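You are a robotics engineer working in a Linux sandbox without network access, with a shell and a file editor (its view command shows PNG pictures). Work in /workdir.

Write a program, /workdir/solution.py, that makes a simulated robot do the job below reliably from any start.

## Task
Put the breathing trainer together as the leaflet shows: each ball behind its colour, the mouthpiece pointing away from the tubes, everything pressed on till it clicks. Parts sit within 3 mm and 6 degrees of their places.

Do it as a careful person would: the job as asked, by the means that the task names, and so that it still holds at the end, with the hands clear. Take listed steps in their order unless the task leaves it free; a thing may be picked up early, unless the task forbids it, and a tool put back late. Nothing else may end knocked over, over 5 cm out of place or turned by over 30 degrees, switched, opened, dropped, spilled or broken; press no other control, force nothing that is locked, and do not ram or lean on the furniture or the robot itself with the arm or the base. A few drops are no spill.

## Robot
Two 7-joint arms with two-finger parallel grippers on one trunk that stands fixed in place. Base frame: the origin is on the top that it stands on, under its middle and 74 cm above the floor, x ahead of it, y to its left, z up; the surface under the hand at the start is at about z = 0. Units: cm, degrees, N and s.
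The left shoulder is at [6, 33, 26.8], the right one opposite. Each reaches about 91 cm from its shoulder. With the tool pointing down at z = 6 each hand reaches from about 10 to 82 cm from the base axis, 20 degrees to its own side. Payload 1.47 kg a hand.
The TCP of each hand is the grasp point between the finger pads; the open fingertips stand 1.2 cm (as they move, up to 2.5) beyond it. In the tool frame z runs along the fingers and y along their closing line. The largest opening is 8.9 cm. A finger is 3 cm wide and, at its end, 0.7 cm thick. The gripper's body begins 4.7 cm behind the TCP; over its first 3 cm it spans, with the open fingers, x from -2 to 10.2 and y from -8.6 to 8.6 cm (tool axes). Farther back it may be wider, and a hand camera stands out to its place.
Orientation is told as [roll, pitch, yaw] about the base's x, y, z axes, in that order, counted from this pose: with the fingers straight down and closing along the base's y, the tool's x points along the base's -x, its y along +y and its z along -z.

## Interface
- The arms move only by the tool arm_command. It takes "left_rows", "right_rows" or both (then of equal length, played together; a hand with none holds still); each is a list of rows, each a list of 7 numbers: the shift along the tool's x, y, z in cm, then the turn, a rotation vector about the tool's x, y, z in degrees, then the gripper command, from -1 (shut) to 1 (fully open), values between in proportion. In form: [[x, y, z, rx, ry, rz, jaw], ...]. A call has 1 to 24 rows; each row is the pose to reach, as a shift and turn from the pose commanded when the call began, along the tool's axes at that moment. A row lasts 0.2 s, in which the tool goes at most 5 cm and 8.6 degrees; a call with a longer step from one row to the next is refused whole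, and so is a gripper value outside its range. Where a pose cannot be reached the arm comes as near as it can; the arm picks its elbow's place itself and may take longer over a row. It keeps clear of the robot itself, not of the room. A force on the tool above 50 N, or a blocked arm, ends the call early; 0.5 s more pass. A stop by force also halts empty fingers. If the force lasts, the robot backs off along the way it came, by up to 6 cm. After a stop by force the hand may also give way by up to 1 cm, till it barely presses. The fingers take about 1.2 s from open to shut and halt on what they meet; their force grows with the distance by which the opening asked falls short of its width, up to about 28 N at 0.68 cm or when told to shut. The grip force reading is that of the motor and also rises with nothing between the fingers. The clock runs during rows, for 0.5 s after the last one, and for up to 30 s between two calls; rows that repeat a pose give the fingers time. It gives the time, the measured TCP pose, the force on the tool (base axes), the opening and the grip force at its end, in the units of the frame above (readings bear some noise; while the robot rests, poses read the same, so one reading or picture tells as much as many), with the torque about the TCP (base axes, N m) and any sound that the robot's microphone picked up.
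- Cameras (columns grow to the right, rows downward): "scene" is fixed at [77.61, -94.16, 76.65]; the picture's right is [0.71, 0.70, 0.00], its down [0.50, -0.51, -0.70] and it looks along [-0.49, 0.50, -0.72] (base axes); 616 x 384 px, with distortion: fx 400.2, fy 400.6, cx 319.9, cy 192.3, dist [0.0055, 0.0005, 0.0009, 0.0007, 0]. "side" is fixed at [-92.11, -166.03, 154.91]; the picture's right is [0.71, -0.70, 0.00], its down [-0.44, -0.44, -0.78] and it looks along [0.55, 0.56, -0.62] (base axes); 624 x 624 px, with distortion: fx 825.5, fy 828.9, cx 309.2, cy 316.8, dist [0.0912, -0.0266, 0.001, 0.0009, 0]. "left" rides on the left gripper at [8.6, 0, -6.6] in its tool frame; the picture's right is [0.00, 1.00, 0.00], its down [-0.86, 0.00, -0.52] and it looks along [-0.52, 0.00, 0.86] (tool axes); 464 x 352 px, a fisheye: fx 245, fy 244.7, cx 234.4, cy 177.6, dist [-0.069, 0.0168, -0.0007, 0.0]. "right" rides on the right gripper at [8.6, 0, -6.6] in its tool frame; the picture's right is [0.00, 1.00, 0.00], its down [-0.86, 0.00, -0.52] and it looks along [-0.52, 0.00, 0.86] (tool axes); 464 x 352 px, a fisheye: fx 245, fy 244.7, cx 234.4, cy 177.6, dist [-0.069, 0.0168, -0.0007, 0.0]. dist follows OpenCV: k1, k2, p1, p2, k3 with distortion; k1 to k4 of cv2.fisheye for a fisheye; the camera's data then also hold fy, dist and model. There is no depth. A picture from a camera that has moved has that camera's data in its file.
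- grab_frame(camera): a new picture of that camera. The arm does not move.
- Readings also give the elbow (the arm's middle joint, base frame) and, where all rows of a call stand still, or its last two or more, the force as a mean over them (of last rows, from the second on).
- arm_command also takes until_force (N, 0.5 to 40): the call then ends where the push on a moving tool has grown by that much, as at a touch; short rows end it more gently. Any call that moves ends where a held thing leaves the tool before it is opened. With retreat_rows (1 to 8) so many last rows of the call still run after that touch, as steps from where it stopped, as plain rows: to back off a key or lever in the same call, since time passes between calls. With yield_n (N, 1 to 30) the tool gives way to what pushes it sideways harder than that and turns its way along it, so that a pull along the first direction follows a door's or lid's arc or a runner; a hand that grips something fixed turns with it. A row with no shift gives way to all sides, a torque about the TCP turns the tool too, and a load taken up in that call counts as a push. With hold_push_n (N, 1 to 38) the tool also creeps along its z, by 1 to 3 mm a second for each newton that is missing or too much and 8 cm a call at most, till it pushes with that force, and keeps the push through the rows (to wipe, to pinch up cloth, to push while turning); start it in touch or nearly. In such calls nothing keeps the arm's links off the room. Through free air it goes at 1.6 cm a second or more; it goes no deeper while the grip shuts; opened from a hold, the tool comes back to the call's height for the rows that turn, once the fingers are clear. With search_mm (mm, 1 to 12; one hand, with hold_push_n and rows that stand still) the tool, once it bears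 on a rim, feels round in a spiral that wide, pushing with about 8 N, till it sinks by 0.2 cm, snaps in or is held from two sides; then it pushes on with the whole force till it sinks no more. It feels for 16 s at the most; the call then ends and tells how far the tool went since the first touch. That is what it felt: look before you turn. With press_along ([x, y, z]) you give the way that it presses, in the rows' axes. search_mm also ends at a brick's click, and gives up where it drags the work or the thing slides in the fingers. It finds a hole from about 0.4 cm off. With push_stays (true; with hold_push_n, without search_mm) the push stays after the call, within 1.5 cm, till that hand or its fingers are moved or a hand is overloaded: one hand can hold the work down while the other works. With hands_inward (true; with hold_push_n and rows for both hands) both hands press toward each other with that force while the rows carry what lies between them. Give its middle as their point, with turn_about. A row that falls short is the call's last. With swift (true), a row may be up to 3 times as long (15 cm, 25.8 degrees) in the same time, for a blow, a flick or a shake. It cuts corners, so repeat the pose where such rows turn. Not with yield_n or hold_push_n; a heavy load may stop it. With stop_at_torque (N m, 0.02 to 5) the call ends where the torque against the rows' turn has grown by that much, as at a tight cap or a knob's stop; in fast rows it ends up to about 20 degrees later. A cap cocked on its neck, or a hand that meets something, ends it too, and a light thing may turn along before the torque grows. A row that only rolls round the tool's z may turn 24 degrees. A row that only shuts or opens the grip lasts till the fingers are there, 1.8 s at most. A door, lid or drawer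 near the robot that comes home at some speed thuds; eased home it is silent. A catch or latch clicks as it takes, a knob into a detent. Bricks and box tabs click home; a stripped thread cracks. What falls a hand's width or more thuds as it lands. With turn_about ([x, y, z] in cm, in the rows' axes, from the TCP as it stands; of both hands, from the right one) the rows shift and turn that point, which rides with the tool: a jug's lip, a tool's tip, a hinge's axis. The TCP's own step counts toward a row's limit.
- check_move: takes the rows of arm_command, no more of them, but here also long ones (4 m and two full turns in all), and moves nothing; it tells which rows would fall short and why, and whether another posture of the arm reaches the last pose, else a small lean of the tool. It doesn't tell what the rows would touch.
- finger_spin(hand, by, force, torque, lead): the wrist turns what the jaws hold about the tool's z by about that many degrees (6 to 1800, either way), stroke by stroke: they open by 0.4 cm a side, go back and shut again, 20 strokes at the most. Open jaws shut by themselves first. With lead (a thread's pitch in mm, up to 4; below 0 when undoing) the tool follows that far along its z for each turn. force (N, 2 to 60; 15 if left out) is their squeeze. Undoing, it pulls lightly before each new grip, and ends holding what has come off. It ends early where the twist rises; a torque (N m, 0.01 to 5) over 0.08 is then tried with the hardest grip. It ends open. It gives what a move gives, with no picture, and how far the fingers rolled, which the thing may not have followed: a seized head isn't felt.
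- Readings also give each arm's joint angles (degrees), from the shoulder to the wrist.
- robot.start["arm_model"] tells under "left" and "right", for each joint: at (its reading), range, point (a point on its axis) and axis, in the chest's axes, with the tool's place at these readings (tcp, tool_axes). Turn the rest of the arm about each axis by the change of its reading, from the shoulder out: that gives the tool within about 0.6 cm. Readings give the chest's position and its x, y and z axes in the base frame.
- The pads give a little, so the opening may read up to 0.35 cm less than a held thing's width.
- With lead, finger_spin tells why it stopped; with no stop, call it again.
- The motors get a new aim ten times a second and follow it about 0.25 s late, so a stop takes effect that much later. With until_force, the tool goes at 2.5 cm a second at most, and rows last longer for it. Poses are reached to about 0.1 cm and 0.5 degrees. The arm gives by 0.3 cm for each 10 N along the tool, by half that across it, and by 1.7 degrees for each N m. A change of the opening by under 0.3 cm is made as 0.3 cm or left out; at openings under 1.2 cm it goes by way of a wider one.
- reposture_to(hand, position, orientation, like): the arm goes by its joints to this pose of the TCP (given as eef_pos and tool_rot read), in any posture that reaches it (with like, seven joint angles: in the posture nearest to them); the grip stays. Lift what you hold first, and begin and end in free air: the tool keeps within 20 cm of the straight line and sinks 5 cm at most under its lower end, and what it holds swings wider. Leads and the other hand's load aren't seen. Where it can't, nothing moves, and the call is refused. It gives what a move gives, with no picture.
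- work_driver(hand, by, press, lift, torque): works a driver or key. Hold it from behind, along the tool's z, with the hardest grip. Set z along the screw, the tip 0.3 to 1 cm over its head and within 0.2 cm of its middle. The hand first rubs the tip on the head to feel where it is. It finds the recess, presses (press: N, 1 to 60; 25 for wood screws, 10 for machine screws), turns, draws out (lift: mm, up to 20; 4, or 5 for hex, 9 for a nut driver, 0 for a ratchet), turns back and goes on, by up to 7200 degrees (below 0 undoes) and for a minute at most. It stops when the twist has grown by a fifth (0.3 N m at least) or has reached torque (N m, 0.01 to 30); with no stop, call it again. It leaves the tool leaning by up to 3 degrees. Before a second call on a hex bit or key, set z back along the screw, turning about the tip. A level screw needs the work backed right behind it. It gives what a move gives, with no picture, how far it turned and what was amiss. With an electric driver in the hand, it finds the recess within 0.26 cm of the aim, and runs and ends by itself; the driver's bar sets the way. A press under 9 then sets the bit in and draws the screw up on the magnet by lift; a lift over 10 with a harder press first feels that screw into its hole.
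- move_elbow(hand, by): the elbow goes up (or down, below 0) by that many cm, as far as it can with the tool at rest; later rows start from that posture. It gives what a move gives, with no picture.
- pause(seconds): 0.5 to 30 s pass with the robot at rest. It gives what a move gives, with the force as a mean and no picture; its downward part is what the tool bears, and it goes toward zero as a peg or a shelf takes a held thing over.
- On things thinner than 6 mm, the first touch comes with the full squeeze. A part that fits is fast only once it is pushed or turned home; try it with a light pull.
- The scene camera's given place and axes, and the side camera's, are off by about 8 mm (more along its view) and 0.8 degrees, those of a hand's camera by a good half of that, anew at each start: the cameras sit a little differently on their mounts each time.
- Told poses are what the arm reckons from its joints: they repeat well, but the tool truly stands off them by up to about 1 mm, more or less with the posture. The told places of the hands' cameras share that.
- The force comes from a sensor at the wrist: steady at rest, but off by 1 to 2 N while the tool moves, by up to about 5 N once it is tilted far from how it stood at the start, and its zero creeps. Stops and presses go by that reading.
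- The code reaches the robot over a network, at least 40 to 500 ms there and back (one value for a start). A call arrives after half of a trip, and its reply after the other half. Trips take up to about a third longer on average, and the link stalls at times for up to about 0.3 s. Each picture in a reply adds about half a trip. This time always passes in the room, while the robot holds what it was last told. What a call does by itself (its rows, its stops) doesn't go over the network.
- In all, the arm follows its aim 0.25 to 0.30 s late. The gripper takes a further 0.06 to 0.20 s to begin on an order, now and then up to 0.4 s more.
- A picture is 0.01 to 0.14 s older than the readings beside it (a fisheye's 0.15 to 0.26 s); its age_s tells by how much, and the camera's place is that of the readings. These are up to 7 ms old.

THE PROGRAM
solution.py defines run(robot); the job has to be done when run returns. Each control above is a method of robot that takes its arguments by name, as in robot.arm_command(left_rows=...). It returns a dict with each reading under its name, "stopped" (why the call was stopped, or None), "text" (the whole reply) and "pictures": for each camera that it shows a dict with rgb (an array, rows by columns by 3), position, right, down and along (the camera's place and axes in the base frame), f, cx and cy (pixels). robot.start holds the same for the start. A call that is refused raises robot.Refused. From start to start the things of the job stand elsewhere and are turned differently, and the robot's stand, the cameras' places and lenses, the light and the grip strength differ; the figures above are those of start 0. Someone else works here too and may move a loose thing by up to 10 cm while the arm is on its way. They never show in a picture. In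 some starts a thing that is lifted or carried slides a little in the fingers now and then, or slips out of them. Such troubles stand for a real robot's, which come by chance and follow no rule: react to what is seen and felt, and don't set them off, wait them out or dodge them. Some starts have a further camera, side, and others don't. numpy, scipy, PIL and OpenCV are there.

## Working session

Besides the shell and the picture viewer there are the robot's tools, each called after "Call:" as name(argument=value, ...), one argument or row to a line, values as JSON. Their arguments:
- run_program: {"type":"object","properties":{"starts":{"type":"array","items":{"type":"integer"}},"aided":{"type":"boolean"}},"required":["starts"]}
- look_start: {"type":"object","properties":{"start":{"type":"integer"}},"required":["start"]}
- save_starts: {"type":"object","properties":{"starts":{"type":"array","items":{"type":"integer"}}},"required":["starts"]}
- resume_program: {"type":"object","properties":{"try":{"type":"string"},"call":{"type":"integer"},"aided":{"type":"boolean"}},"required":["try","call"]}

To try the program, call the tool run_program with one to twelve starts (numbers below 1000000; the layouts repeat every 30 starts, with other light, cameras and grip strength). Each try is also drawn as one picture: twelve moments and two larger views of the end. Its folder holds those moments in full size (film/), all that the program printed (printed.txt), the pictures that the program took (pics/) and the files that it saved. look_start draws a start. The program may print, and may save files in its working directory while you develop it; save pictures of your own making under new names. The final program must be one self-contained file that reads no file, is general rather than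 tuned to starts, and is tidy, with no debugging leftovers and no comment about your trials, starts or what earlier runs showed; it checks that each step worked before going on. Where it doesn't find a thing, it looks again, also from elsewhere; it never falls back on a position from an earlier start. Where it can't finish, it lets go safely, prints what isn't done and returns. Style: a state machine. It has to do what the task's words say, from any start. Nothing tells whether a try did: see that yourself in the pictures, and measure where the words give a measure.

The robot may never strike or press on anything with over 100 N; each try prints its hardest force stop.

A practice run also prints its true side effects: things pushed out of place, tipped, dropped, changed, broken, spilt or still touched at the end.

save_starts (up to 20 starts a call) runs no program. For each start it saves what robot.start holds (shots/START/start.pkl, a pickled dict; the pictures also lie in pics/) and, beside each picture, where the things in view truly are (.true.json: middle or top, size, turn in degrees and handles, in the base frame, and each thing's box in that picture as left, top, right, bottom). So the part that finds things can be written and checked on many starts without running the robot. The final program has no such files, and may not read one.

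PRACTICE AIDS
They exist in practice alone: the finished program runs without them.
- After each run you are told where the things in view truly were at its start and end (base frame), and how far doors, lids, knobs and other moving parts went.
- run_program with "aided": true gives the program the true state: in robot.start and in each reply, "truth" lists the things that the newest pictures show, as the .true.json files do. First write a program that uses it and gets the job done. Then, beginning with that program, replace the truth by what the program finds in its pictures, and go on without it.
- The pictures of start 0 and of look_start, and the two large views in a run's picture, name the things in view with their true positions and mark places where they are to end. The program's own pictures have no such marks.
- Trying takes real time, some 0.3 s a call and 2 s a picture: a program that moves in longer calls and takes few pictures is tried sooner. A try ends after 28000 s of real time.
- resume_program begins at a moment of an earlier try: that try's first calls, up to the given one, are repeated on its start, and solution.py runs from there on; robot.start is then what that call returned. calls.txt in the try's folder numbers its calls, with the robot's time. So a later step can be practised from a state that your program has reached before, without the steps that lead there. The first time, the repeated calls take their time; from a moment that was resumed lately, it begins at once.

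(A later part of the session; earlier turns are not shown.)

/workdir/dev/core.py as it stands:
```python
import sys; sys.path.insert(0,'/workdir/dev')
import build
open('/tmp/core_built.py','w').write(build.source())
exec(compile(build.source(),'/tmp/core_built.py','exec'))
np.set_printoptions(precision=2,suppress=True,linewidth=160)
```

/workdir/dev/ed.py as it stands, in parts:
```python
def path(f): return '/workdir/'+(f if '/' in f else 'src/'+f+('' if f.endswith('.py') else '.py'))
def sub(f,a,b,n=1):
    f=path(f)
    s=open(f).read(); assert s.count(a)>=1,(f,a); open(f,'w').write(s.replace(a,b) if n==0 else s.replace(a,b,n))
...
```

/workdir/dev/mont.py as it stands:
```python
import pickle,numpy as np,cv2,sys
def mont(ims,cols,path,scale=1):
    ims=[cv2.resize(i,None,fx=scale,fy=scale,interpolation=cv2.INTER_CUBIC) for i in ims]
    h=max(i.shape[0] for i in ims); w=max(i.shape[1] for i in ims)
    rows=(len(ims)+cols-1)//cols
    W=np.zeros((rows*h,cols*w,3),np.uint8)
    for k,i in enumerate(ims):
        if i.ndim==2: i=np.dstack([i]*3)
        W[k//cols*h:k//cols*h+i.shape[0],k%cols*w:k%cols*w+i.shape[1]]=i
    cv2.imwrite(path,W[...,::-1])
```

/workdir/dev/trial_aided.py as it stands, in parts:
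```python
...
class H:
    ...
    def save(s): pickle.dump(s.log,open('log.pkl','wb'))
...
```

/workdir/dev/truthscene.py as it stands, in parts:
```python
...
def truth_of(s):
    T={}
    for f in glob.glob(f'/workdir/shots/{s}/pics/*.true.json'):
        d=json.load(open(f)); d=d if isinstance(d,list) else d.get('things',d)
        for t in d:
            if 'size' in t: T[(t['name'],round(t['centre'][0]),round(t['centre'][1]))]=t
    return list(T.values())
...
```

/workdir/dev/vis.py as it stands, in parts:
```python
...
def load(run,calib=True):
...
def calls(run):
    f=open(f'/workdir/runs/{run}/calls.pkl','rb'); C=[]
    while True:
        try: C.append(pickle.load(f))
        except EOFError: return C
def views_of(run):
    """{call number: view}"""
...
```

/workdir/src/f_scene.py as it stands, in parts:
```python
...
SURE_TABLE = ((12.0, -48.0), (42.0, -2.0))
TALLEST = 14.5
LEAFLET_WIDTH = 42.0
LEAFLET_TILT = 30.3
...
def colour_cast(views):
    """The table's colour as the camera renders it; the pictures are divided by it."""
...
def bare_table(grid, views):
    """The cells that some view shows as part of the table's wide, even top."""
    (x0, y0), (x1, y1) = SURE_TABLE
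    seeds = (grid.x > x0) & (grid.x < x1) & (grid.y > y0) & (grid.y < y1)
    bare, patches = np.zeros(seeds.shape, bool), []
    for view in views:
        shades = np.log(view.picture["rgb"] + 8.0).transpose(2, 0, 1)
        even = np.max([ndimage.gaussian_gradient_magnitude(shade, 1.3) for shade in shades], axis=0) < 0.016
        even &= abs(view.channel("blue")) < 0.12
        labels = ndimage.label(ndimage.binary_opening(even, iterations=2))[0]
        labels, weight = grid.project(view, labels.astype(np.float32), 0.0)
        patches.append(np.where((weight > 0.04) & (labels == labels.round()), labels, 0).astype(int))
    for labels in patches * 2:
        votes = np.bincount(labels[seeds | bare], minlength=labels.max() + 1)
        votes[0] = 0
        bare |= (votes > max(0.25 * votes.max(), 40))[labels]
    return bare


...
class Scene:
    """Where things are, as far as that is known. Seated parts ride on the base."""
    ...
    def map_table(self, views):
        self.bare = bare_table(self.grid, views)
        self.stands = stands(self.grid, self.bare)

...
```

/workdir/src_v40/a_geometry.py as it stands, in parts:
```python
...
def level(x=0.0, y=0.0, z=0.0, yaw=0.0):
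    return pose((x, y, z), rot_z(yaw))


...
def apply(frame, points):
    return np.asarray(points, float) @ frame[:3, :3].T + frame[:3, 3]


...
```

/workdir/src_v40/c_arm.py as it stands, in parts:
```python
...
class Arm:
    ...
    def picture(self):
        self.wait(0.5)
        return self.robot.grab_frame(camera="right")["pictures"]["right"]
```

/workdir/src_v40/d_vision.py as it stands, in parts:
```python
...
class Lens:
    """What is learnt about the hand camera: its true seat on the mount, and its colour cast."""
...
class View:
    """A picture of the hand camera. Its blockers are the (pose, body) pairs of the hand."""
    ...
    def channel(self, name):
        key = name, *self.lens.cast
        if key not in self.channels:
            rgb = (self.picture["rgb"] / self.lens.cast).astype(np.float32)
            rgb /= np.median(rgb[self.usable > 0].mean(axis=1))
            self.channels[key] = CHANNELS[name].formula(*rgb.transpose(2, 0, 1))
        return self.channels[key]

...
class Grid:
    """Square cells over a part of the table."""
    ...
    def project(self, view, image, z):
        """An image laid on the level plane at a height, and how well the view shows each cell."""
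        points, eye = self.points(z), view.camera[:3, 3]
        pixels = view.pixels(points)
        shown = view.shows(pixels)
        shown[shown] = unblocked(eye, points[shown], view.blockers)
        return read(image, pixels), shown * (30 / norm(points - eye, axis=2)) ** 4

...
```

View /workdir/runs/043_start233/film/07_584s.png

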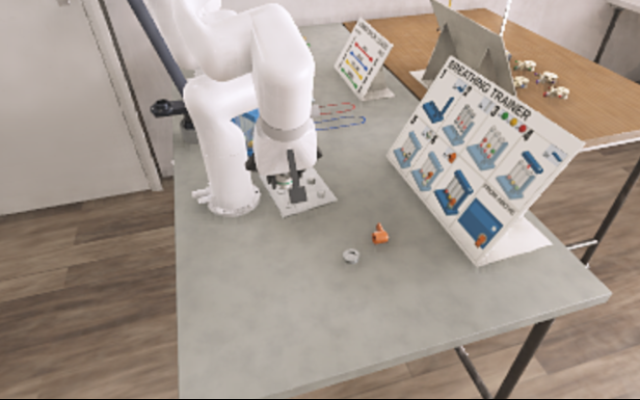

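```bash
cd /workdir; sed -n 150,330p src/f_scene.py; cat dev/vis.py | head -60; grep -h -i leaflet shots/23/pics/*.true.json | head -3 | cut -c1-300
```

```text
    def take(self, thing):
        """Notes that a thing is in the hand. A tube that stood on the tray leaves its peg bare."""
        self.loose.remove(thing)
        if thing.kind is TUBE and thing.is_upright and thing.pose[2, 3] > TRAY_TOP / 2:
            self.pegs += put(thing.pose, [cylinder(1.2, 0, 1.4)])

    def forget(self, thing):
        self.loose.remove(thing)
        if thing.kind is TRAY:
            self.pegs = []
        if thing.is_sure or thing.kind.name not in self.last_seen:
            self.last_seen[thing.kind.name] = thing.centre
        if not thing.is_sure:
            self.mirages.append(thing)

    def clearance(self, without):
        """For each cell: how far it is from anything that stands on the table, and from the table's edge."""
        to_unknown = ndimage.distance_transform_edt(np.pad(self.bare, 1))[1:-1, 1:-1] * self.grid.cell
        return np.minimum(to_unknown, Obstacles(self.solids(without)).distance(self.grid.points(0.5)))

    def map_table(self, views):
        self.bare = bare_table(self.grid, views)
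        self.stands = stands(self.grid, self.bare)

    def fit(self, thing, views, spans):
        """Fits a thing to the views nearest to it; it may shift on its floor and turn about the vertical.

        Two or more views also tell which floor that is, and how far a fallen thing is tipped.
        """
        kind, rest = thing.kind, rest_of(thing.kind, thing.pose)
        shape, spins = rest.shape or kind.shape, (1, 1, 1, 1, 1, rest.period > 0)
        nearest = sorted(views, key=lambda view: apart(view.camera, thing.pose))[:3]
        blockers = bodies_of(self.things(thing) + self.riders(thing))
        if len(views) == 1 and kind is not BASE:
            return fit_shape(shape, thing.pose, nearest, ON_FLOOR * spins, blockers, spans)
        freedom = NEAR_FLOOR * spins if thing.is_upright else TIPPED
        free = fit_shape(shape, thing.pose, nearest, freedom, blockers, spans)
        if not believable(kind, free, 0.6):
            return free
        resting = fit_shape(shape, settled(kind, free.pose), nearest, ON_FLOOR * spins, blockers, spans[-2:])
        return free._replace(pose=resting.pose)

    def track(self, thing, views):
        """Corrects a thing's pose by the views; False if the last of them should show it there and does not."""
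        fit = self.fit(thing, views[-1:], (10, 5, 2))
        if not believable(thing.kind, fit, 0.85):
            shows_faintly = believable(thing.kind, fit, 0.65) and apart(fit.pose, thing.pose) < 0.5
            return thing.is_sure and (shows_faintly or fit.seen < LEAST_SEEN)
        if len(views) > 1:
            joint = self.fit(thing, views, (6, 3, 2))
            fit = joint if joint.score > 0.75 * fit.score else fit
        thing.pose, thing.is_sure = fit.pose, True
        return True

    def has_room(self, thing):
        """Whether a thing can be at its pose without reaching into another or lying under a stand."""
        others = Obstacles(ROBOT_SOLIDS + self.solids_of_things(*self.of_kind(TRAY)))
        outer = skin(put(thing.pose, thing.kind.solids))
        inner = outer + (thing.centre - outer) * 0.2
        return others.distance(inner).min() > -0.2 and np.median(Obstacles(self.stands).distance(inner)) > -0.5

    def on_pegs(self, views):
        """Fits of a tube on each place where the tray may have a peg, by the view that shows it best."""
        tubes = [Thing(TUBE, tray.pose @ level(*peg, TRAY_TOP)) for tray in self.of_kind(TRAY) for peg in PEG_PLACES]
        return [max((self.fit(tube, [view], (6, 4, 2)) for view in views), key=merit) for tube in tubes]

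    def spot(self, kind, views, area):
        """The things of a kind that the views show and that are not noted yet, the likeliest first."""
        fits = [self.fit(Thing(kind, guess), views, (6, 4, 2)) for rest in kind.rests for floor in rest.floors
                for guess in likely_poses(rest.shape or kind.shape, rest, floor, views, self.blockers(), area)]
        fits = (self.on_pegs(views) if kind is TUBE else []) + sorted(fits, key=standing, reverse=True)
        found = []
        for fit in fits:
            thing = Thing(kind, fit.pose)
            if not thing.count_in(self.things() + found) and self.has_room(thing):
                if believable(kind, fit):
                    found.append(thing)
                elif believable(kind, fit, 0.6) and kind is not TUBE:
                    self.last_seen.setdefault(kind.name, thing.centre)
        return [thing for thing in found if thing.count_in(self.mirages) < 2]

    def study(self, thing, views):
        """Finds out afresh how a thing lies; False if the views do not show it at about its place."""
        kind = thing.kind
        self.loose.remove(thing)
        guesses = [level(*thing.centre[:2], floor, yaw) @ rest.pose
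                   for rest in kind.rests for floor in rest.floors for yaw in range(0, rest.period or 1, 30)]
        guesses += [thing.pose, *(other.pose for other in self.spot(kind, views, around(thing.centre, 5)))]
        fits = [self.fit(Thing(kind, guess), views, (12, 8, 4, 2)) for guess in guesses]
        fits = [fit for fit in fits if believable(kind, fit) and thing.count_in([Thing(kind, fit.pose)])]
        self.loose.append(thing)
        if fits:
            thing.pose, thing.is_sure = max(fits, key=standing).pose, True
        return bool(fits)

    def update(self, views, area, wanted):
        """Brings an area up to date: forgets what has gone, and looks for what is missing of each kind."""
        for kind, count in wanted if views else ():
            for thing in self.of_kind(kind):
                if (area[0] < thing.centre[:2]).all() and (thing.centre[:2] < area[1]).all():
                    fit = self.fit(thing, views, (6, 4, 2))
                    if fit.seen > 1.5 * LEAST_SEEN and fit.score < kind.least_score / 2:
                        self.forget(thing)
            missing = count - len(self.of_kind(kind))
            for thing in self.spot(kind, views, area)[:missing] if missing > 0 else ():
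                self.add(thing)

    def shows_in_seat(self, step, views):
        """Whether the views show a step's part in its seat, straight and the right way round."""
        kind, seat = step.kind, self.of_kind(BASE)[0].pose @ step.seat
        if kind.form == "ball":
            points = apply(seat, np.vstack([circle(0.3, 0.3), circle(0.6, 0.3)]))
            return any(np.median(read(view.channel("paint"), view.pixels(points))) > BALL_PAINT for view in views)
        blockers = [pair for pair in self.blockers() if not np.allclose(pair[0], seat)]
        fit = fit_shape(kind.shape, seat, views, (0.2, 0.2, 0.3, 2, 2, 0 if kind.form else 4), blockers, (5, 3, 2))
        miss = step_between(seat, fit.pose)
        return believable(kind, fit, 0.75) and norm(miss[:2]) < 0.5 and norm(miss[3:]) < 6


def merit(fit):
    return fit.score if fit.seen >= LEAST_SEEN else 0.0


def standing(fit):
    """Of two ways that a thing may lie, the one that explains more of what is seen stands higher."""
    return merit(fit) * (2 + fit.cues)


def believable(kind, fit, strictness=1.0):
    return merit(fit) > kind.least_score * strictness


class Hold:
    """How a part sits in the fingers: its pose in the tool's frame.

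    The camera sees it a little off that pose. This bias is learnt from a first view, before the part is lifted.
    """

    def __init__(self, route, frame, view, blockers):
        self.kind, self.grip, self.pose, self.bias = route.kind, route.grip, frame, np.eye(4)
        self.shape = self.kind.held_shape or self.kind.shape
        first = self._fit(view, blockers, (0.3, 0.2, 0.3, 1, 1, 0 if self.kind.form else 1))
        self.first_score, self.was_seen = first.score, believable(self.kind, first)
        if self.was_seen:
            self.bias = first.pose @ inv(frame)
        self.first_match = self._match(view, blockers) or 1.0

    def _match(self, view, blockers):
        """The share of the part's edges that are still in their place in the picture; None if they are hidden."""
        frame, hits = view.tool @ self.bias @ self.pose, []
        for piece in self.shape[:1] if self.kind is TUBE else self.shape:
            _, pixels, normals = edge_samples(piece, self.shape, frame, view, blockers)
            if piece.channel and len(pixels):
                hits += list(abs(edge_offsets(view, piece, pixels, normals, 3)) < 1.2)
        return np.mean(hits) if len(hits) > 10 else None

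    def _fit(self, view, blockers, freedom, slide=np.eye(4), spans=(6, 3, 2)):
        middle = view.tool @ pose(apply(self.bias @ self.pose, self.grip.point))
        guess = middle @ slide @ inv(middle) @ view.tool @ self.bias @ self.pose
        pivot = middle @ pose(turn=rot_y(bearing(self.pose[(2, 0), 2])))
        turns = self.kind.form != "ball"
        fit = fit_shape(self.shape, guess, [view], np.multiply(freedom, (1, 1, 1, turns, turns, turns)),
                        blockers, spans, pivot)
        return fit._replace(pose=inv(view.tool) @ fit.pose)

    def update(self, view, blockers, in_doubt):
        """Follows a slide between the pads, if the view clearly shows one or there is cause for doubt."""
        match = self._match(view, blockers)
        if match is None or not in_doubt and match > self.first_match * (0.4 if self.kind is TUBE else 0.8):
            return
        least_slide = 0.15 if match > self.first_match * 0.4 else 0.05
        freedom = (0.15, 0, 0.15, 0, 1.5, 3 * self.grip.rolls)
        best = self._fit(view, blockers, freedom, spans=(10, 5, 2))
        if best.seen >= LEAST_SEEN and best.score < 0.7 * self.first_score:
            for far, tip in product((0, -0.5, 0.5, -1, 1, -1.5, 1.5), (0, -10, 10, -22, 22)):
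                fit = self._fit(view, blockers, freedom, pose(far * ACROSS_SIGHT, rot_y(tip)), (10, 5, 2))
                if believable(self.kind, fit) and fit.score > max(best.score + 0.05, 0.8 * self.first_score):
                    best = fit
        frame, marks = inv(self.bias) @ best.pose, [(0, 0, 0), self.grip.point, self.shape[-1].centre]
        slide = norm(apply(frame, marks) - apply(self.pose, marks), axis=1).max()
        if believable(self.kind, best) and slide > least_slide:
from core import *
import pickle,glob
from mont import mont
def load(run,calib=True):
    L=pickle.load(open(f'/workdir/runs/{run}/log.pkl','rb'))
    for e in L:
        if 'tool' not in e: e['tool']=pose(e['p'],e['R'])
    lens=Lens.__new__(Lens); lens.mount=CAMERA.copy(); lens.offset=np.eye(4)
    V=[View(e['pic'],lens,e['gap']) for e in L]
    for v,e in zip(V,L): v.tag=e['tag']; v.truth=e['truth']; v.gap=e['gap']
    px=np.vstack([v.picture['rgb'][v.usable>0][::20] for v in V])+1.
    c=px/px.mean(1,keepdims=True); lens.cast=np.median(c,0)
    for k in range(3): lens.cast=np.median(c[norm(c-lens.cast,axis=1)<.06],0)
    return V,lens
def true(v,name): return [t for t in v.truth if t['name']==name]
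def draw(v,items,scale=3,crop=None,blockers=()):
    im=(v.picture['rgb']/v.lens.cast).clip(0,255).astype(np.uint8); im=cv2.resize(im,None,fx=scale,fy=scale,interpolation=cv2.INTER_CUBIC); P=[]
    for shape,F in items:
        for piece in shape:
            if not piece.channel: continue
            pts,px,n=edge_samples(piece,shape,F,v,list(blockers))
            if not len(px): continue
            o=edge_offsets(v,piece,px,n,3); P.append(px)
            for u,d in zip(px,o): cv2.circle(im,tuple(((u+.5)*scale-.5).round().astype(int)),1,(0,255,0) if abs(d)<1 else (255,0,255) if d==d else (255,0,0),-1)
    if crop and P:
        P=np.vstack(P); c=((P.min(0)+P.max(0))/2*scale).astype(int); x=np.clip(c[0]-crop//2,0,im.shape[1]-crop); y=np.clip(c[1]-crop//2,0,im.shape[0]-crop); im=im[y:y+crop,x:x+crop]
    return im
def yaw(F): return bearing(F[:3,0])
FLAT=(1,1,0,0,0,10)
from scipy.spatial import cKDTree
def outline(piece,F,v):
    a,b,o=piece.edges(apply(inv(F),v.camera[:3,3]))
    if not len(a): return None
    n=np.maximum(2,(norm(b-a,axis=1)/.15).astype(int)); i=np.repeat(np.arange(len(a)),n); t=np.concatenate([(np.arange(k)+.5)/k for k in n])
    P=a[i]+(b-a)[i]*t[:,None]; h,ah,ou=v.pixels(apply(F,[P,P+.01*unit((b-a)[i]),P+.01*o[i]]))
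    N=unit((ah-h)[:,::-1]*(1,-1)); N*=np.where(((ou-h)*N).sum(1)<0,-1,1)[:,None]
    return h,N
def tune(fn,p,free,groups,iters=4,spans=(6,4,3,2),sig=.3,bias=False):
    if bias:
        f0=fn; free=list(free)+[len(p)]; p=list(p)+[0.]
        def fn(p):
            S=f0(p[:-1])
            for s in S: s.bias=p[-1]*isinstance(s,Body)
            return S
    """groups: dicts with views,pose,freedom,calib,(pivot),(blockers)"""
    p=np.array(p,float); p0=p.copy()
    for it in range(iters):
        S=fn(p); M=[]; span=spans[min(it,len(spans)-1)]
        for g in groups:
            m=[]
            for v in g['views']:
                for k,piece in enumerate(S):
                    if not piece.channel: continue
                    pts,px,n=edge_samples(piece,S,g['pose'],v,g.get('blockers',[]))
                    if len(px):
                        o=edge_offsets(v,piece,px,n,span); ok=o==o
                        if ok.any(): m.append((v,k,(px+n*o[:,None])[ok]))
            M.append(m)
        def moved(g,d):
            pv=g.get('pivot',pose(g['pose'][:3,3])); return pv@small_move(d[:6])@inv(pv)@g['pose']
```

```bash
cd /workdir; sed -n 60,120p dev/vis.py; grep -l "leaflet \['\[66.00 -30.00" runs/04*/log.txt runs/03*/log.txt | head -30; ls runs/03*/log.txt runs/04*/log.txt | wc -l; ls dev
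```

```text
            pv=g.get('pivot',pose(g['pose'][:3,3])); return pv@small_move(d[:6])@inv(pv)@g['pose']
        def res(S,g,m,d):
            lens=g['views'][0].lens; o=lens.offset; lens.offset=o@small_move(d[6:]); F=moved(g,d); r=[]
            for v,k,u in m:
                h,N=outline(S[k],F,v); j=cKDTree(h).query(u)[1]; r.append(((h[j]-u)*N[j]).sum(1)+getattr(S[k],'bias',0))
            lens.offset=o; return np.concatenate(r)
        z=np.zeros(12); nf=len(free); H=np.zeros((nf+12*len(groups),)*2); b=np.zeros(len(H)); R=[]
        SS=[fn(p+.02*np.eye(len(p))[k]*(20 if abs(p[k])>11.9 and k==5 else 1)) for k in free]; sc=np.array([(20 if abs(p[k])>11.9 and k==5 else 1) for k in free])
        for gi,(g,m) in enumerate(zip(groups,M)):
            r=res(S,g,m,z); R.append(r); sp=np.r_[g['freedom'],np.ones(6)*.4*g.get('calib',0)]
            J=[(res(s,g,m,z)-r)/.02 for s in SS]+[(res(S,g,m,.02*np.eye(12)[k])-r)/.02 if sp[k] else 0*r for k in range(12)]
            J=np.array(J).T; w=1/(1+(4*r/span)**2); ix=np.r_[np.arange(nf),nf+12*gi+np.arange(12)]
            H[np.ix_(ix,ix)]+=J.T*w@J; b[ix]+=J.T*w@r; H[ix[nf:],ix[nf:]]+=1/np.maximum(sp,1e-3)**2
        H[np.arange(nf),np.arange(nf)]+=1/sig**2
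        d=-np.linalg.solve(H,b); p[free]+=d[:nf]*sc
        for gi,g in enumerate(groups):
            x=d[nf+12*gi:nf+12*gi+12]; g['pose']=moved(g,x); l=g['views'][0].lens; l.offset=l.offset@small_move(x[6:])
        R=np.concatenate(R)
        if it==iters-1: print(it,len(R),'med|r| %.3f'%np.median(abs(R)),p)
    return p
def calls(run):
    f=open(f'/workdir/runs/{run}/calls.pkl','rb'); C=[]
    while True:
        try: C.append(pickle.load(f))
        except EOFError: return C
def views_of(run):
    """{call number: view}"""
    C=calls(run); lens=Lens(C[0]); txt=open(f'/workdir/runs/{run}/log.txt').read()
    m=re.search(r'lens \[(.*?)\] \[(.*?)\]',txt)
    if m: lens.offset=small_move(np.array(m[1].split(),float)); lens.cast=np.array(m[2].split(),float)
    V={}; gap=8.9
    for n,c in enumerate(C[1:],1):
        if isinstance(c[2],str): continue
        gap=c[2].get('right_finger_gap',gap)
        if c[0]=='grab_frame':
            v=V[n]=View(c[2]['pictures']['right'],lens,gap); v.truth=c[2].get('truth'); v.gap=gap; v.n=n; v.run=run
    return V
runs/043_start233/log.txt
58
ba0.py
build.py
core.py
ed.py
explib.py
hook_assume.py
hook_collect.py
hook_drop.py
hook_flip.py
hook_log.py
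hook_noclick.py
hook_probe.py
hook_search.py
hook_socket.py
hook_topple.py
ik0.py
k.py
kin0.py
mont.py
offsets.pkl
rect0.py
replay.py
shapes.py
slides.py
sum.py
t.py
t2.py
t_fall.py
t_find.py
t_leaf.py
t_map.py
t_nudge.py
t_plan.py
t_rank.py
t_study.py
trial_aided.py
truthscene.py
vis.py
```

```bash
cd /workdir/dev; cat t_leaf.py; cat core.py; cat mont.py; cat > t_leaf2.py <<'E'
from vis import *
import sys
run=sys.argv[1]
V=views_of(run); views=[V[n] for n in sorted(V)[:6]]
views[0].lens.offset=np.eye(4)
sc=Scene(); sc.map_table(views); print(len(sc.stands),[apply(o.frame,(-6,0,-15.5)) for o in sc.stands])
b=cv2.resize((sc.bare*255).astype(np.uint8),None,fx=3,fy=3,interpolation=0)
ims=[v.picture['rgb'] for v in views]
top=np.vstack([np.hstack(ims[:3]),np.hstack(ims[3:])])
bb=np.zeros((b.shape[0],top.shape[1],3),np.uint8); bb[:,:b.shape[1]]=b[...,None]
from PIL import Image
Image.fromarray(np.vstack([top,bb])).save('/tmp/leaf.png')
E
python3 t_leaf2.py 043_start233
```

```text
from replay import *
import glob,sys,os
def survey(run):
    f='/tmp/sv_'+run+'.pkl'
    if not os.path.exists(f):
        C=calls(run); P=[(c[2]['pictures']['right'],c[2].get('truth')) for c in C[1:40] if c[0]=='grab_frame'][:6]; pickle.dump((C[0],P),open(f,'wb'))
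    st,P=pickle.load(open(f,'rb')); lens=Lens(st); V=[View(p,lens,8.9) for p,t in P]; lens.cast=colour_cast(V)
    T=[t for p,tt in P for t in (tt or []) if t['name']=='leaflet']
    return V,(T[0] if T else None)
if __name__=='__main__':
  for d in sorted(glob.glob('/workdir/runs/*/calls.pkl')):
    run=d.split('/')[-2]
    if run<'018': continue
    try: V,t=survey(run)
    except Exception as e: continue
    if len(V)<6 or not t: continue
    DBG.clear(); sc=Scene(); sc.map_table(V); tp=apply(level(*t['centre'][:2],0,t['yaw']+90),(-10.3,0,0))
    print(run,np.round(tp[:2]),[(round(x),round(y),s) for x,y,s in DBG])
import sys; sys.path.insert(0,'/workdir/dev')
import build
open('/tmp/core_built.py','w').write(build.source())
exec(compile(build.source(),'/tmp/core_built.py','exec'))
np.set_printoptions(precision=2,suppress=True,linewidth=160)
import pickle,numpy as np,cv2,sys
def mont(ims,cols,path,scale=1):
    ims=[cv2.resize(i,None,fx=scale,fy=scale,interpolation=cv2.INTER_CUBIC) for i in ims]
    h=max(i.shape[0] for i in ims); w=max(i.shape[1] for i in ims)
    rows=(len(ims)+cols-1)//cols
    W=np.zeros((rows*h,cols*w,3),np.uint8)
    for k,i in enumerate(ims):
        if i.ndim==2: i=np.dstack([i]*3)
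        W[k//cols*h:k//cols*h+i.shape[0],k%cols*w:k%cols*w+i.shape[1]]=i
    cv2.imwrite(path,W[...,::-1])
1 [array([ 66., -30.,  -2.])]
```

View /tmp/leaf.png

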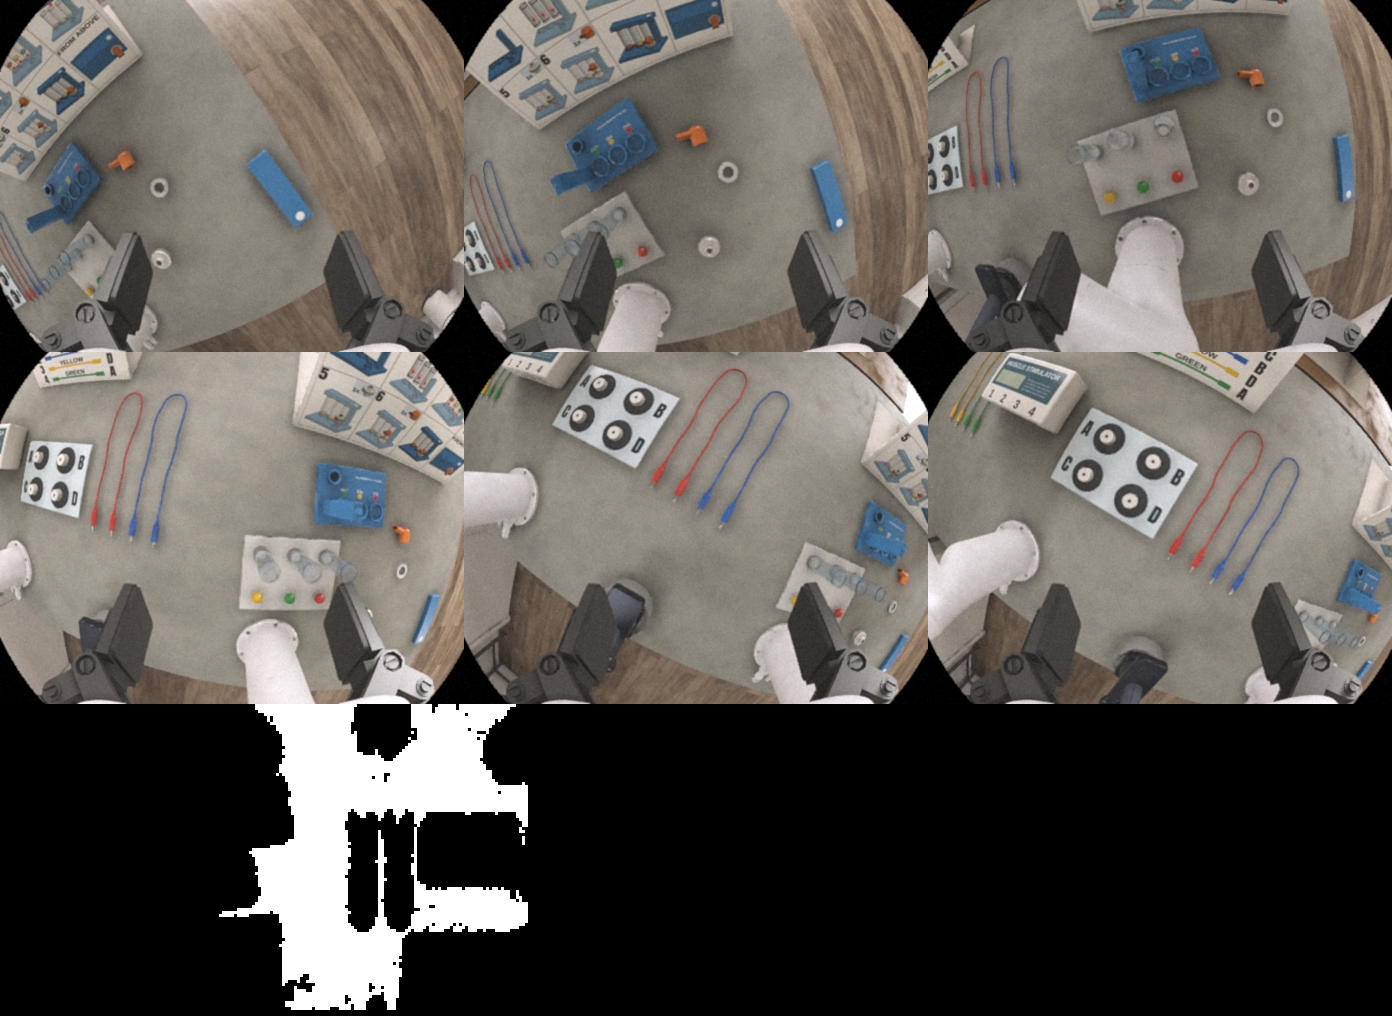

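```bash
cd /workdir/dev; cat > t_leaf3.py <<'E'
from vis import *
import sys
run=sys.argv[1]
V=views_of(run); views=[V[n] for n in sorted(V)[:6]]
views[0].lens.offset=np.eye(4)
ims=[]
grid=Scene().grid
(x0, y0), (x1, y1) = SURE_TABLE
seeds = (grid.x > x0) & (grid.x < x1) & (grid.y > y0) & (grid.y < y1)
rng=np.random.default_rng(1)
for view in views:
    shades = np.log(view.picture["rgb"] + 8.0).transpose(2, 0, 1)
    g=np.max([ndimage.gaussian_gradient_magnitude(shade, 1.3) for shade in shades], axis=0)
    even = g < 0.016
    even &= abs(view.channel("blue")) < 0.12
    labels = ndimage.label(ndimage.binary_opening(even, iterations=2))[0]
    col=rng.integers(60,255,(labels.max()+1,3)).astype(np.uint8); col[0]=0
    ims.append(col[labels])
    l, weight = grid.project(view, labels.astype(np.float32), 0.0)
    l=np.where((weight > 0.04) & (l == l.round()), l, 0).astype(int)
    votes=np.bincount(l[seeds],minlength=l.max()+1); votes[0]=0; size=np.bincount(l.ravel()); size[0]=0
    o=np.argsort(-size)[:4]; print([(int(size[k]),int(votes[k])) for k in o], np.median(g[even]))
mont(ims,3,'/tmp/leaf.png')
E
python3 t_leaf3.py 043_start233
```

```text
[(2889, 26), (103, 81), (36, 0), (27, 0)] 0.007826543163004183
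[(2585, 129), (965, 500), (213, 0), (50, 50)] 0.007950012235311896
[(2465, 128), (2164, 908), (142, 142), (104, 0)] 0.008237052026300318
[(3307, 1004), (939, 30), (413, 0), (144, 6)] 0.007171818325633115
[(3914, 1004), (204, 0), (95, 24), (86, 64)] 0.007682963906320646
[(3950, 710), (76, 0), (73, 0), (70, 0)] 0.007970279606400149
```

View /tmp/leaf.png

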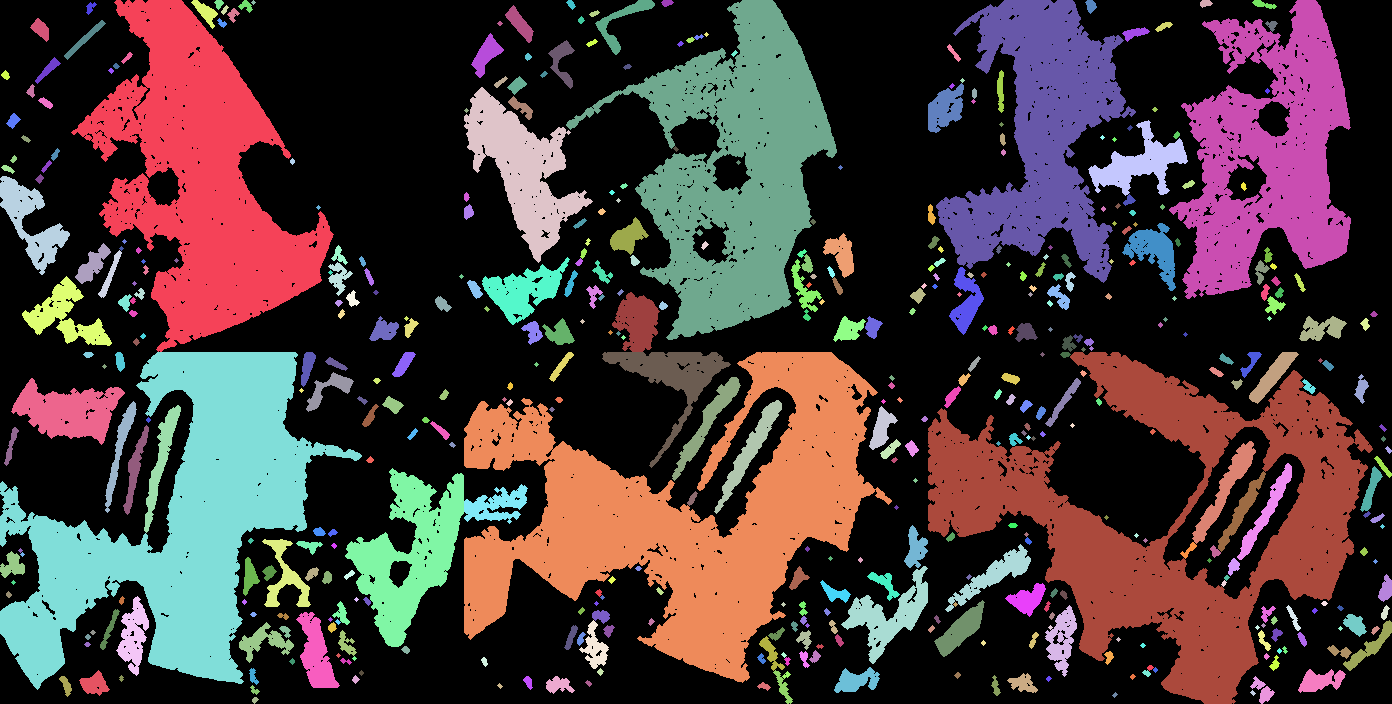

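```bash
cd /workdir/dev; cat ed.py; sed -n 1,30p ../src/a_geometry.py; cat > /tmp/e1.py <<'E'
import sys; sys.path.insert(0,'/workdir/dev')
from ed import *
sub('f_scene','''    for labels in patches * 2:
        votes = np.bincount(labels[seeds | bare], minlength=labels.max() + 1)
        votes[0] = 0
        bare |= (votes > max(0.25 * votes.max(), 40))[labels]
''','''    for labels in patches * 2:
        size, seeded, votes = (np.bincount(labels[cells & (labels > 0)], minlength=labels.max() + 1)
                               for cells in (True, seeds, seeds | bare))
        bare |= ((votes > max(0.25 * votes.max(), 40)) | (seeded > 20) & (size > WIDE_PATCH))[labels]
''')
sub('f_scene','''TALLEST = 14.5
''','''WIDE_PATCH = 800
TALLEST = 14.5
''')
E
python3 /tmp/e1.py
cat > t_leaf4.py <<'E'
from vis import *
from truthscene import truth_of
import os,sys
from multiprocessing import Pool
def survey(run):
    f='/tmp/sv_'+run+'.pkl'
    if not os.path.exists(f):
        C=calls(run); P=[(c[2]['pictures']['right'],c[2].get('truth')) for c in C[1:40] if c[0]=='grab_frame'][:6]; pickle.dump((C[0],P),open(f,'wb'))
    st,P=pickle.load(open(f,'rb')); lens=Lens(st); V=[View(p,lens,8.9) for p,t in P]; lens.cast=colour_cast(V)
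    return V
PK=[]; _p=Grid.peaks
def peaks(s,*a):
    r=list(_p(s,*a)); PK[:]=[(round(x),round(y),round(float(a[0][l][np.unravel_index(np.argmin(abs(s.x-x)+abs(s.y-y)),s.x.shape)]),2)) for x,y,l in r]; return r
Grid.peaks=peaks
def one(run):
    try: V=survey(run)
    except Exception as e: return None
    if len(V)<6: return None
    s=int(run.split('start')[1].split('_')[0])%30
    t=[t for t in truth_of(s) if t['name']=='leaflet']
    tp=apply(level(*t[0]['centre'][:2],0,t[0]['yaw']+90),(-10.3,0,0))[:2].round() if t else None
    sc=Scene(); sc.map_table(V)
    return run,tp,PK[:3],sc.bare
if __name__=='__main__':
    runs=[d.split('/')[-2] for d in sorted(glob.glob('/workdir/runs/*/calls.pkl'))]; runs=[r for r in runs if r>=sys.argv[1]]
    ims=[]
    for r in Pool(2).imap(one,runs):
        if r: print(r[0],r[1],r[2]); ims.append(np.pad((r[3]*255).astype(np.uint8),2,constant_values=128))
    mont(ims,8,'/tmp/leaf.png')
E
python3 t_leaf4.py 036
```

```text
def path(f): return '/workdir/'+(f if '/' in f else 'src/'+f+('' if f.endswith('.py') else '.py'))
def sub(f,a,b,n=1):
    f=path(f)
    s=open(f).read(); assert s.count(a)>=1,(f,a); open(f,'w').write(s.replace(a,b) if n==0 else s.replace(a,b,n))
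def cut(f,a,b,new=''):
    f=path(f)
    s=open(f).read(); i=s.index(a); j=s.index(b,i) if b else len(s); open(f,'w').write(s[:i]+new+s[j:])
"""Puts the breathing trainer together with the right arm and its hand camera.

Lengths are in cm, angles in degrees, forces in N. A pose is a 4 x 4 matrix.
"""
import re
from collections import namedtuple
from contextlib import suppress
from enum import Enum, auto
from functools import lru_cache
from itertools import compress, islice, permutations, product

import cv2
import numpy as np
from numpy.linalg import inv, norm
from scipy import ndimage
from scipy.spatial import ConvexHull
from scipy.spatial.transform import Rotation


class Trouble(Exception):
    """A step did not go as it should."""


# ---------------------------------------------------------------- geometry

UP = np.array([0.0, 0.0, 1.0])


def rot_z(angle):
    c, s = np.cos(np.radians(angle)), np.sin(np.radians(angle))
036_start31 None [(48, -48, 0.87), (49, -48, 0.87), (50, 22, 0.77)]
036_start34 None [(47, -43, 0.9), (47, -38, 0.71), (48, -47, 0.7)]
036_start46 None [(45, -38, 0.88), (44, -39, 0.78), (42, -51, 0.7)]
036_start56 None [(44, -41, 0.94), (44, -43, 0.83), (50, 22, 0.81)]
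036_start57 None [(43, -56, 0.92), (43, -58, 0.75), (46, 17, 0.68)]
036_start68 None [(44, -52, 0.62), (45, -54, 0.53), (38, -48, 0.49)]
037_start101 None [(48, -47, 0.94), (51, 22, 0.79), (51, 20, 0.77)]
037_start31 None [(49, -49, 0.91), (49, -51, 0.79), (51, 22, 0.79)]
037_start62 [ 40. -15.] [(40, -14, 0.95), (40, -9, 0.69), (40, -20, 0.67)]
037_start68 None [(50, 25, 0.69), (50, 30, 0.68), (50, 34, 0.68)]
037_start69 [ 43. -24.] [(43, -24, 0.96), (46, 35, 0.84), (44, -19, 0.74)]
039_start32 [ 40. -15.] [(40, -15, 0.97), (40, -21, 0.7), (40, -22, 0.68)]
039_start46 None [(45, -38, 0.87), (51, 20, 0.75), (50, 35, 0.7)]
039_start49 [ 49. -39.] [(49, -40, 0.9), (49, -42, 0.83), (49, -41, 0.83)]
039_start69 [ 43. -24.] [(43, -24, 0.95), (46, 35, 0.82), (44, -19, 0.73)]
040_start31 None [(49, -48, 0.91), (50, 21, 0.73), (50, 31, 0.7)]
040_start49 [ 49. -39.] [(49, -39, 0.88), (49, -42, 0.84), (49, -41, 0.84)]
040_start69 [ 43. -24.] [(43, -24, 0.94), (46, 35, 0.85), (44, -19, 0.7)]
041_start210 None [(44, -45, 0.95), (51, 20, 0.74), (51, 19, 0.73)]
041_start211 None [(50, -47, 0.83), (50, -50, 0.81), (50, -52, 0.68)]
041_start212 [ 40. -15.] [(39, -15, 0.95), (39, -17, 0.79), (39, -9, 0.69)]
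041_start213 [ 46. -44.] [(46, -43, 0.94), (46, -45, 0.85), (50, 34, 0.75)]
041_start214 None [(47, -44, 0.97), (51, 20, 0.75), (50, 30, 0.73)]
041_start215 [ 44. -15.] [(44, -15, 0.79), (44, -16, 0.79), (44, -10, 0.62)]
041_start216 None [(41, -37, 0.95), (51, 21, 0.79), (41, -42, 0.78)]
041_start217 [ 49. -19.] [(50, -20, 0.87), (49, -20, 0.87), (50, -20, 0.87)]
041_start218 None [(44, -52, 0.9), (44, -52, 0.9), (50, 26, 0.86)]
041_start219 [ 43. -24.] [(43, -24, 0.96), (46, 35, 0.84), (42, -30, 0.71)]
042_start220 None [(50, -32, 0.92), (50, 31, 0.78), (50, -26, 0.7)]
042_start221 None [(48, -48, 0.92), (48, -47, 0.92), (51, 21, 0.78)]
042_start222 None [(41, -62, 0.87), (41, -64, 0.78), (47, 16, 0.75)]
042_start223 None [(47, -47, 0.94), (47, -48, 0.94), (51, 20, 0.75)]
042_start224 None [(49, -47, 0.92), (51, 21, 0.76), (51, 28, 0.71)]
042_start225 [ 44. -17.] [(43, -18, 0.88), (43, -22, 0.64), (43, -26, 0.61)]
042_start226 None [(44, -38, 0.84), (44, -38, 0.84), (51, 19, 0.75)]
042_start227 None [(41, -52, 0.91), (46, 16, 0.71), (42, -57, 0.7)]
042_start228 [ 44. -13.] [(44, -13, 0.95), (44, -12, 0.95), (44, -16, 0.75)]
042_start229 [ 49. -39.] [(48, -39, 0.94), (50, 32, 0.78), (50, 30, 0.78)]
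043_start230 None [(44, -44, 0.92), (50, 34, 0.74), (44, -48, 0.71)]
043_start231 [ 49. -50.] [(49, -51, 0.91), (50, 32, 0.83), (50, 31, 0.82)]
043_start232 [ 42. -32.] [(46, 35, 0.53), (42, -33, 0.48), (42, -32, 0.48)]
043_start233 None [(48, -49, 0.78), (50, 26, 0.75), (50, 24, 0.75)]
043_start234 [ 46. -23.] [(46, -22, 0.95), (45, -36, 0.78), (45, -38, 0.74)]
043_start235 None [(48, -41, 0.91), (49, -40, 0.91), (51, 23, 0.77)]
043_start236 None [(46, -41, 0.94), (46, -40, 0.94), (51, 21, 0.75)]
043_start237 None [(44, -56, 0.77), (44, -57, 0.77), (44, -54, 0.74)]
043_start238 [ 47. -26.] [(51, 31, 0.79), (46, -26, 0.78), (50, 34, 0.71)]
043_start239 None [(50, 26, 0.73), (51, 25, 0.73), (50, 34, 0.72)]
```

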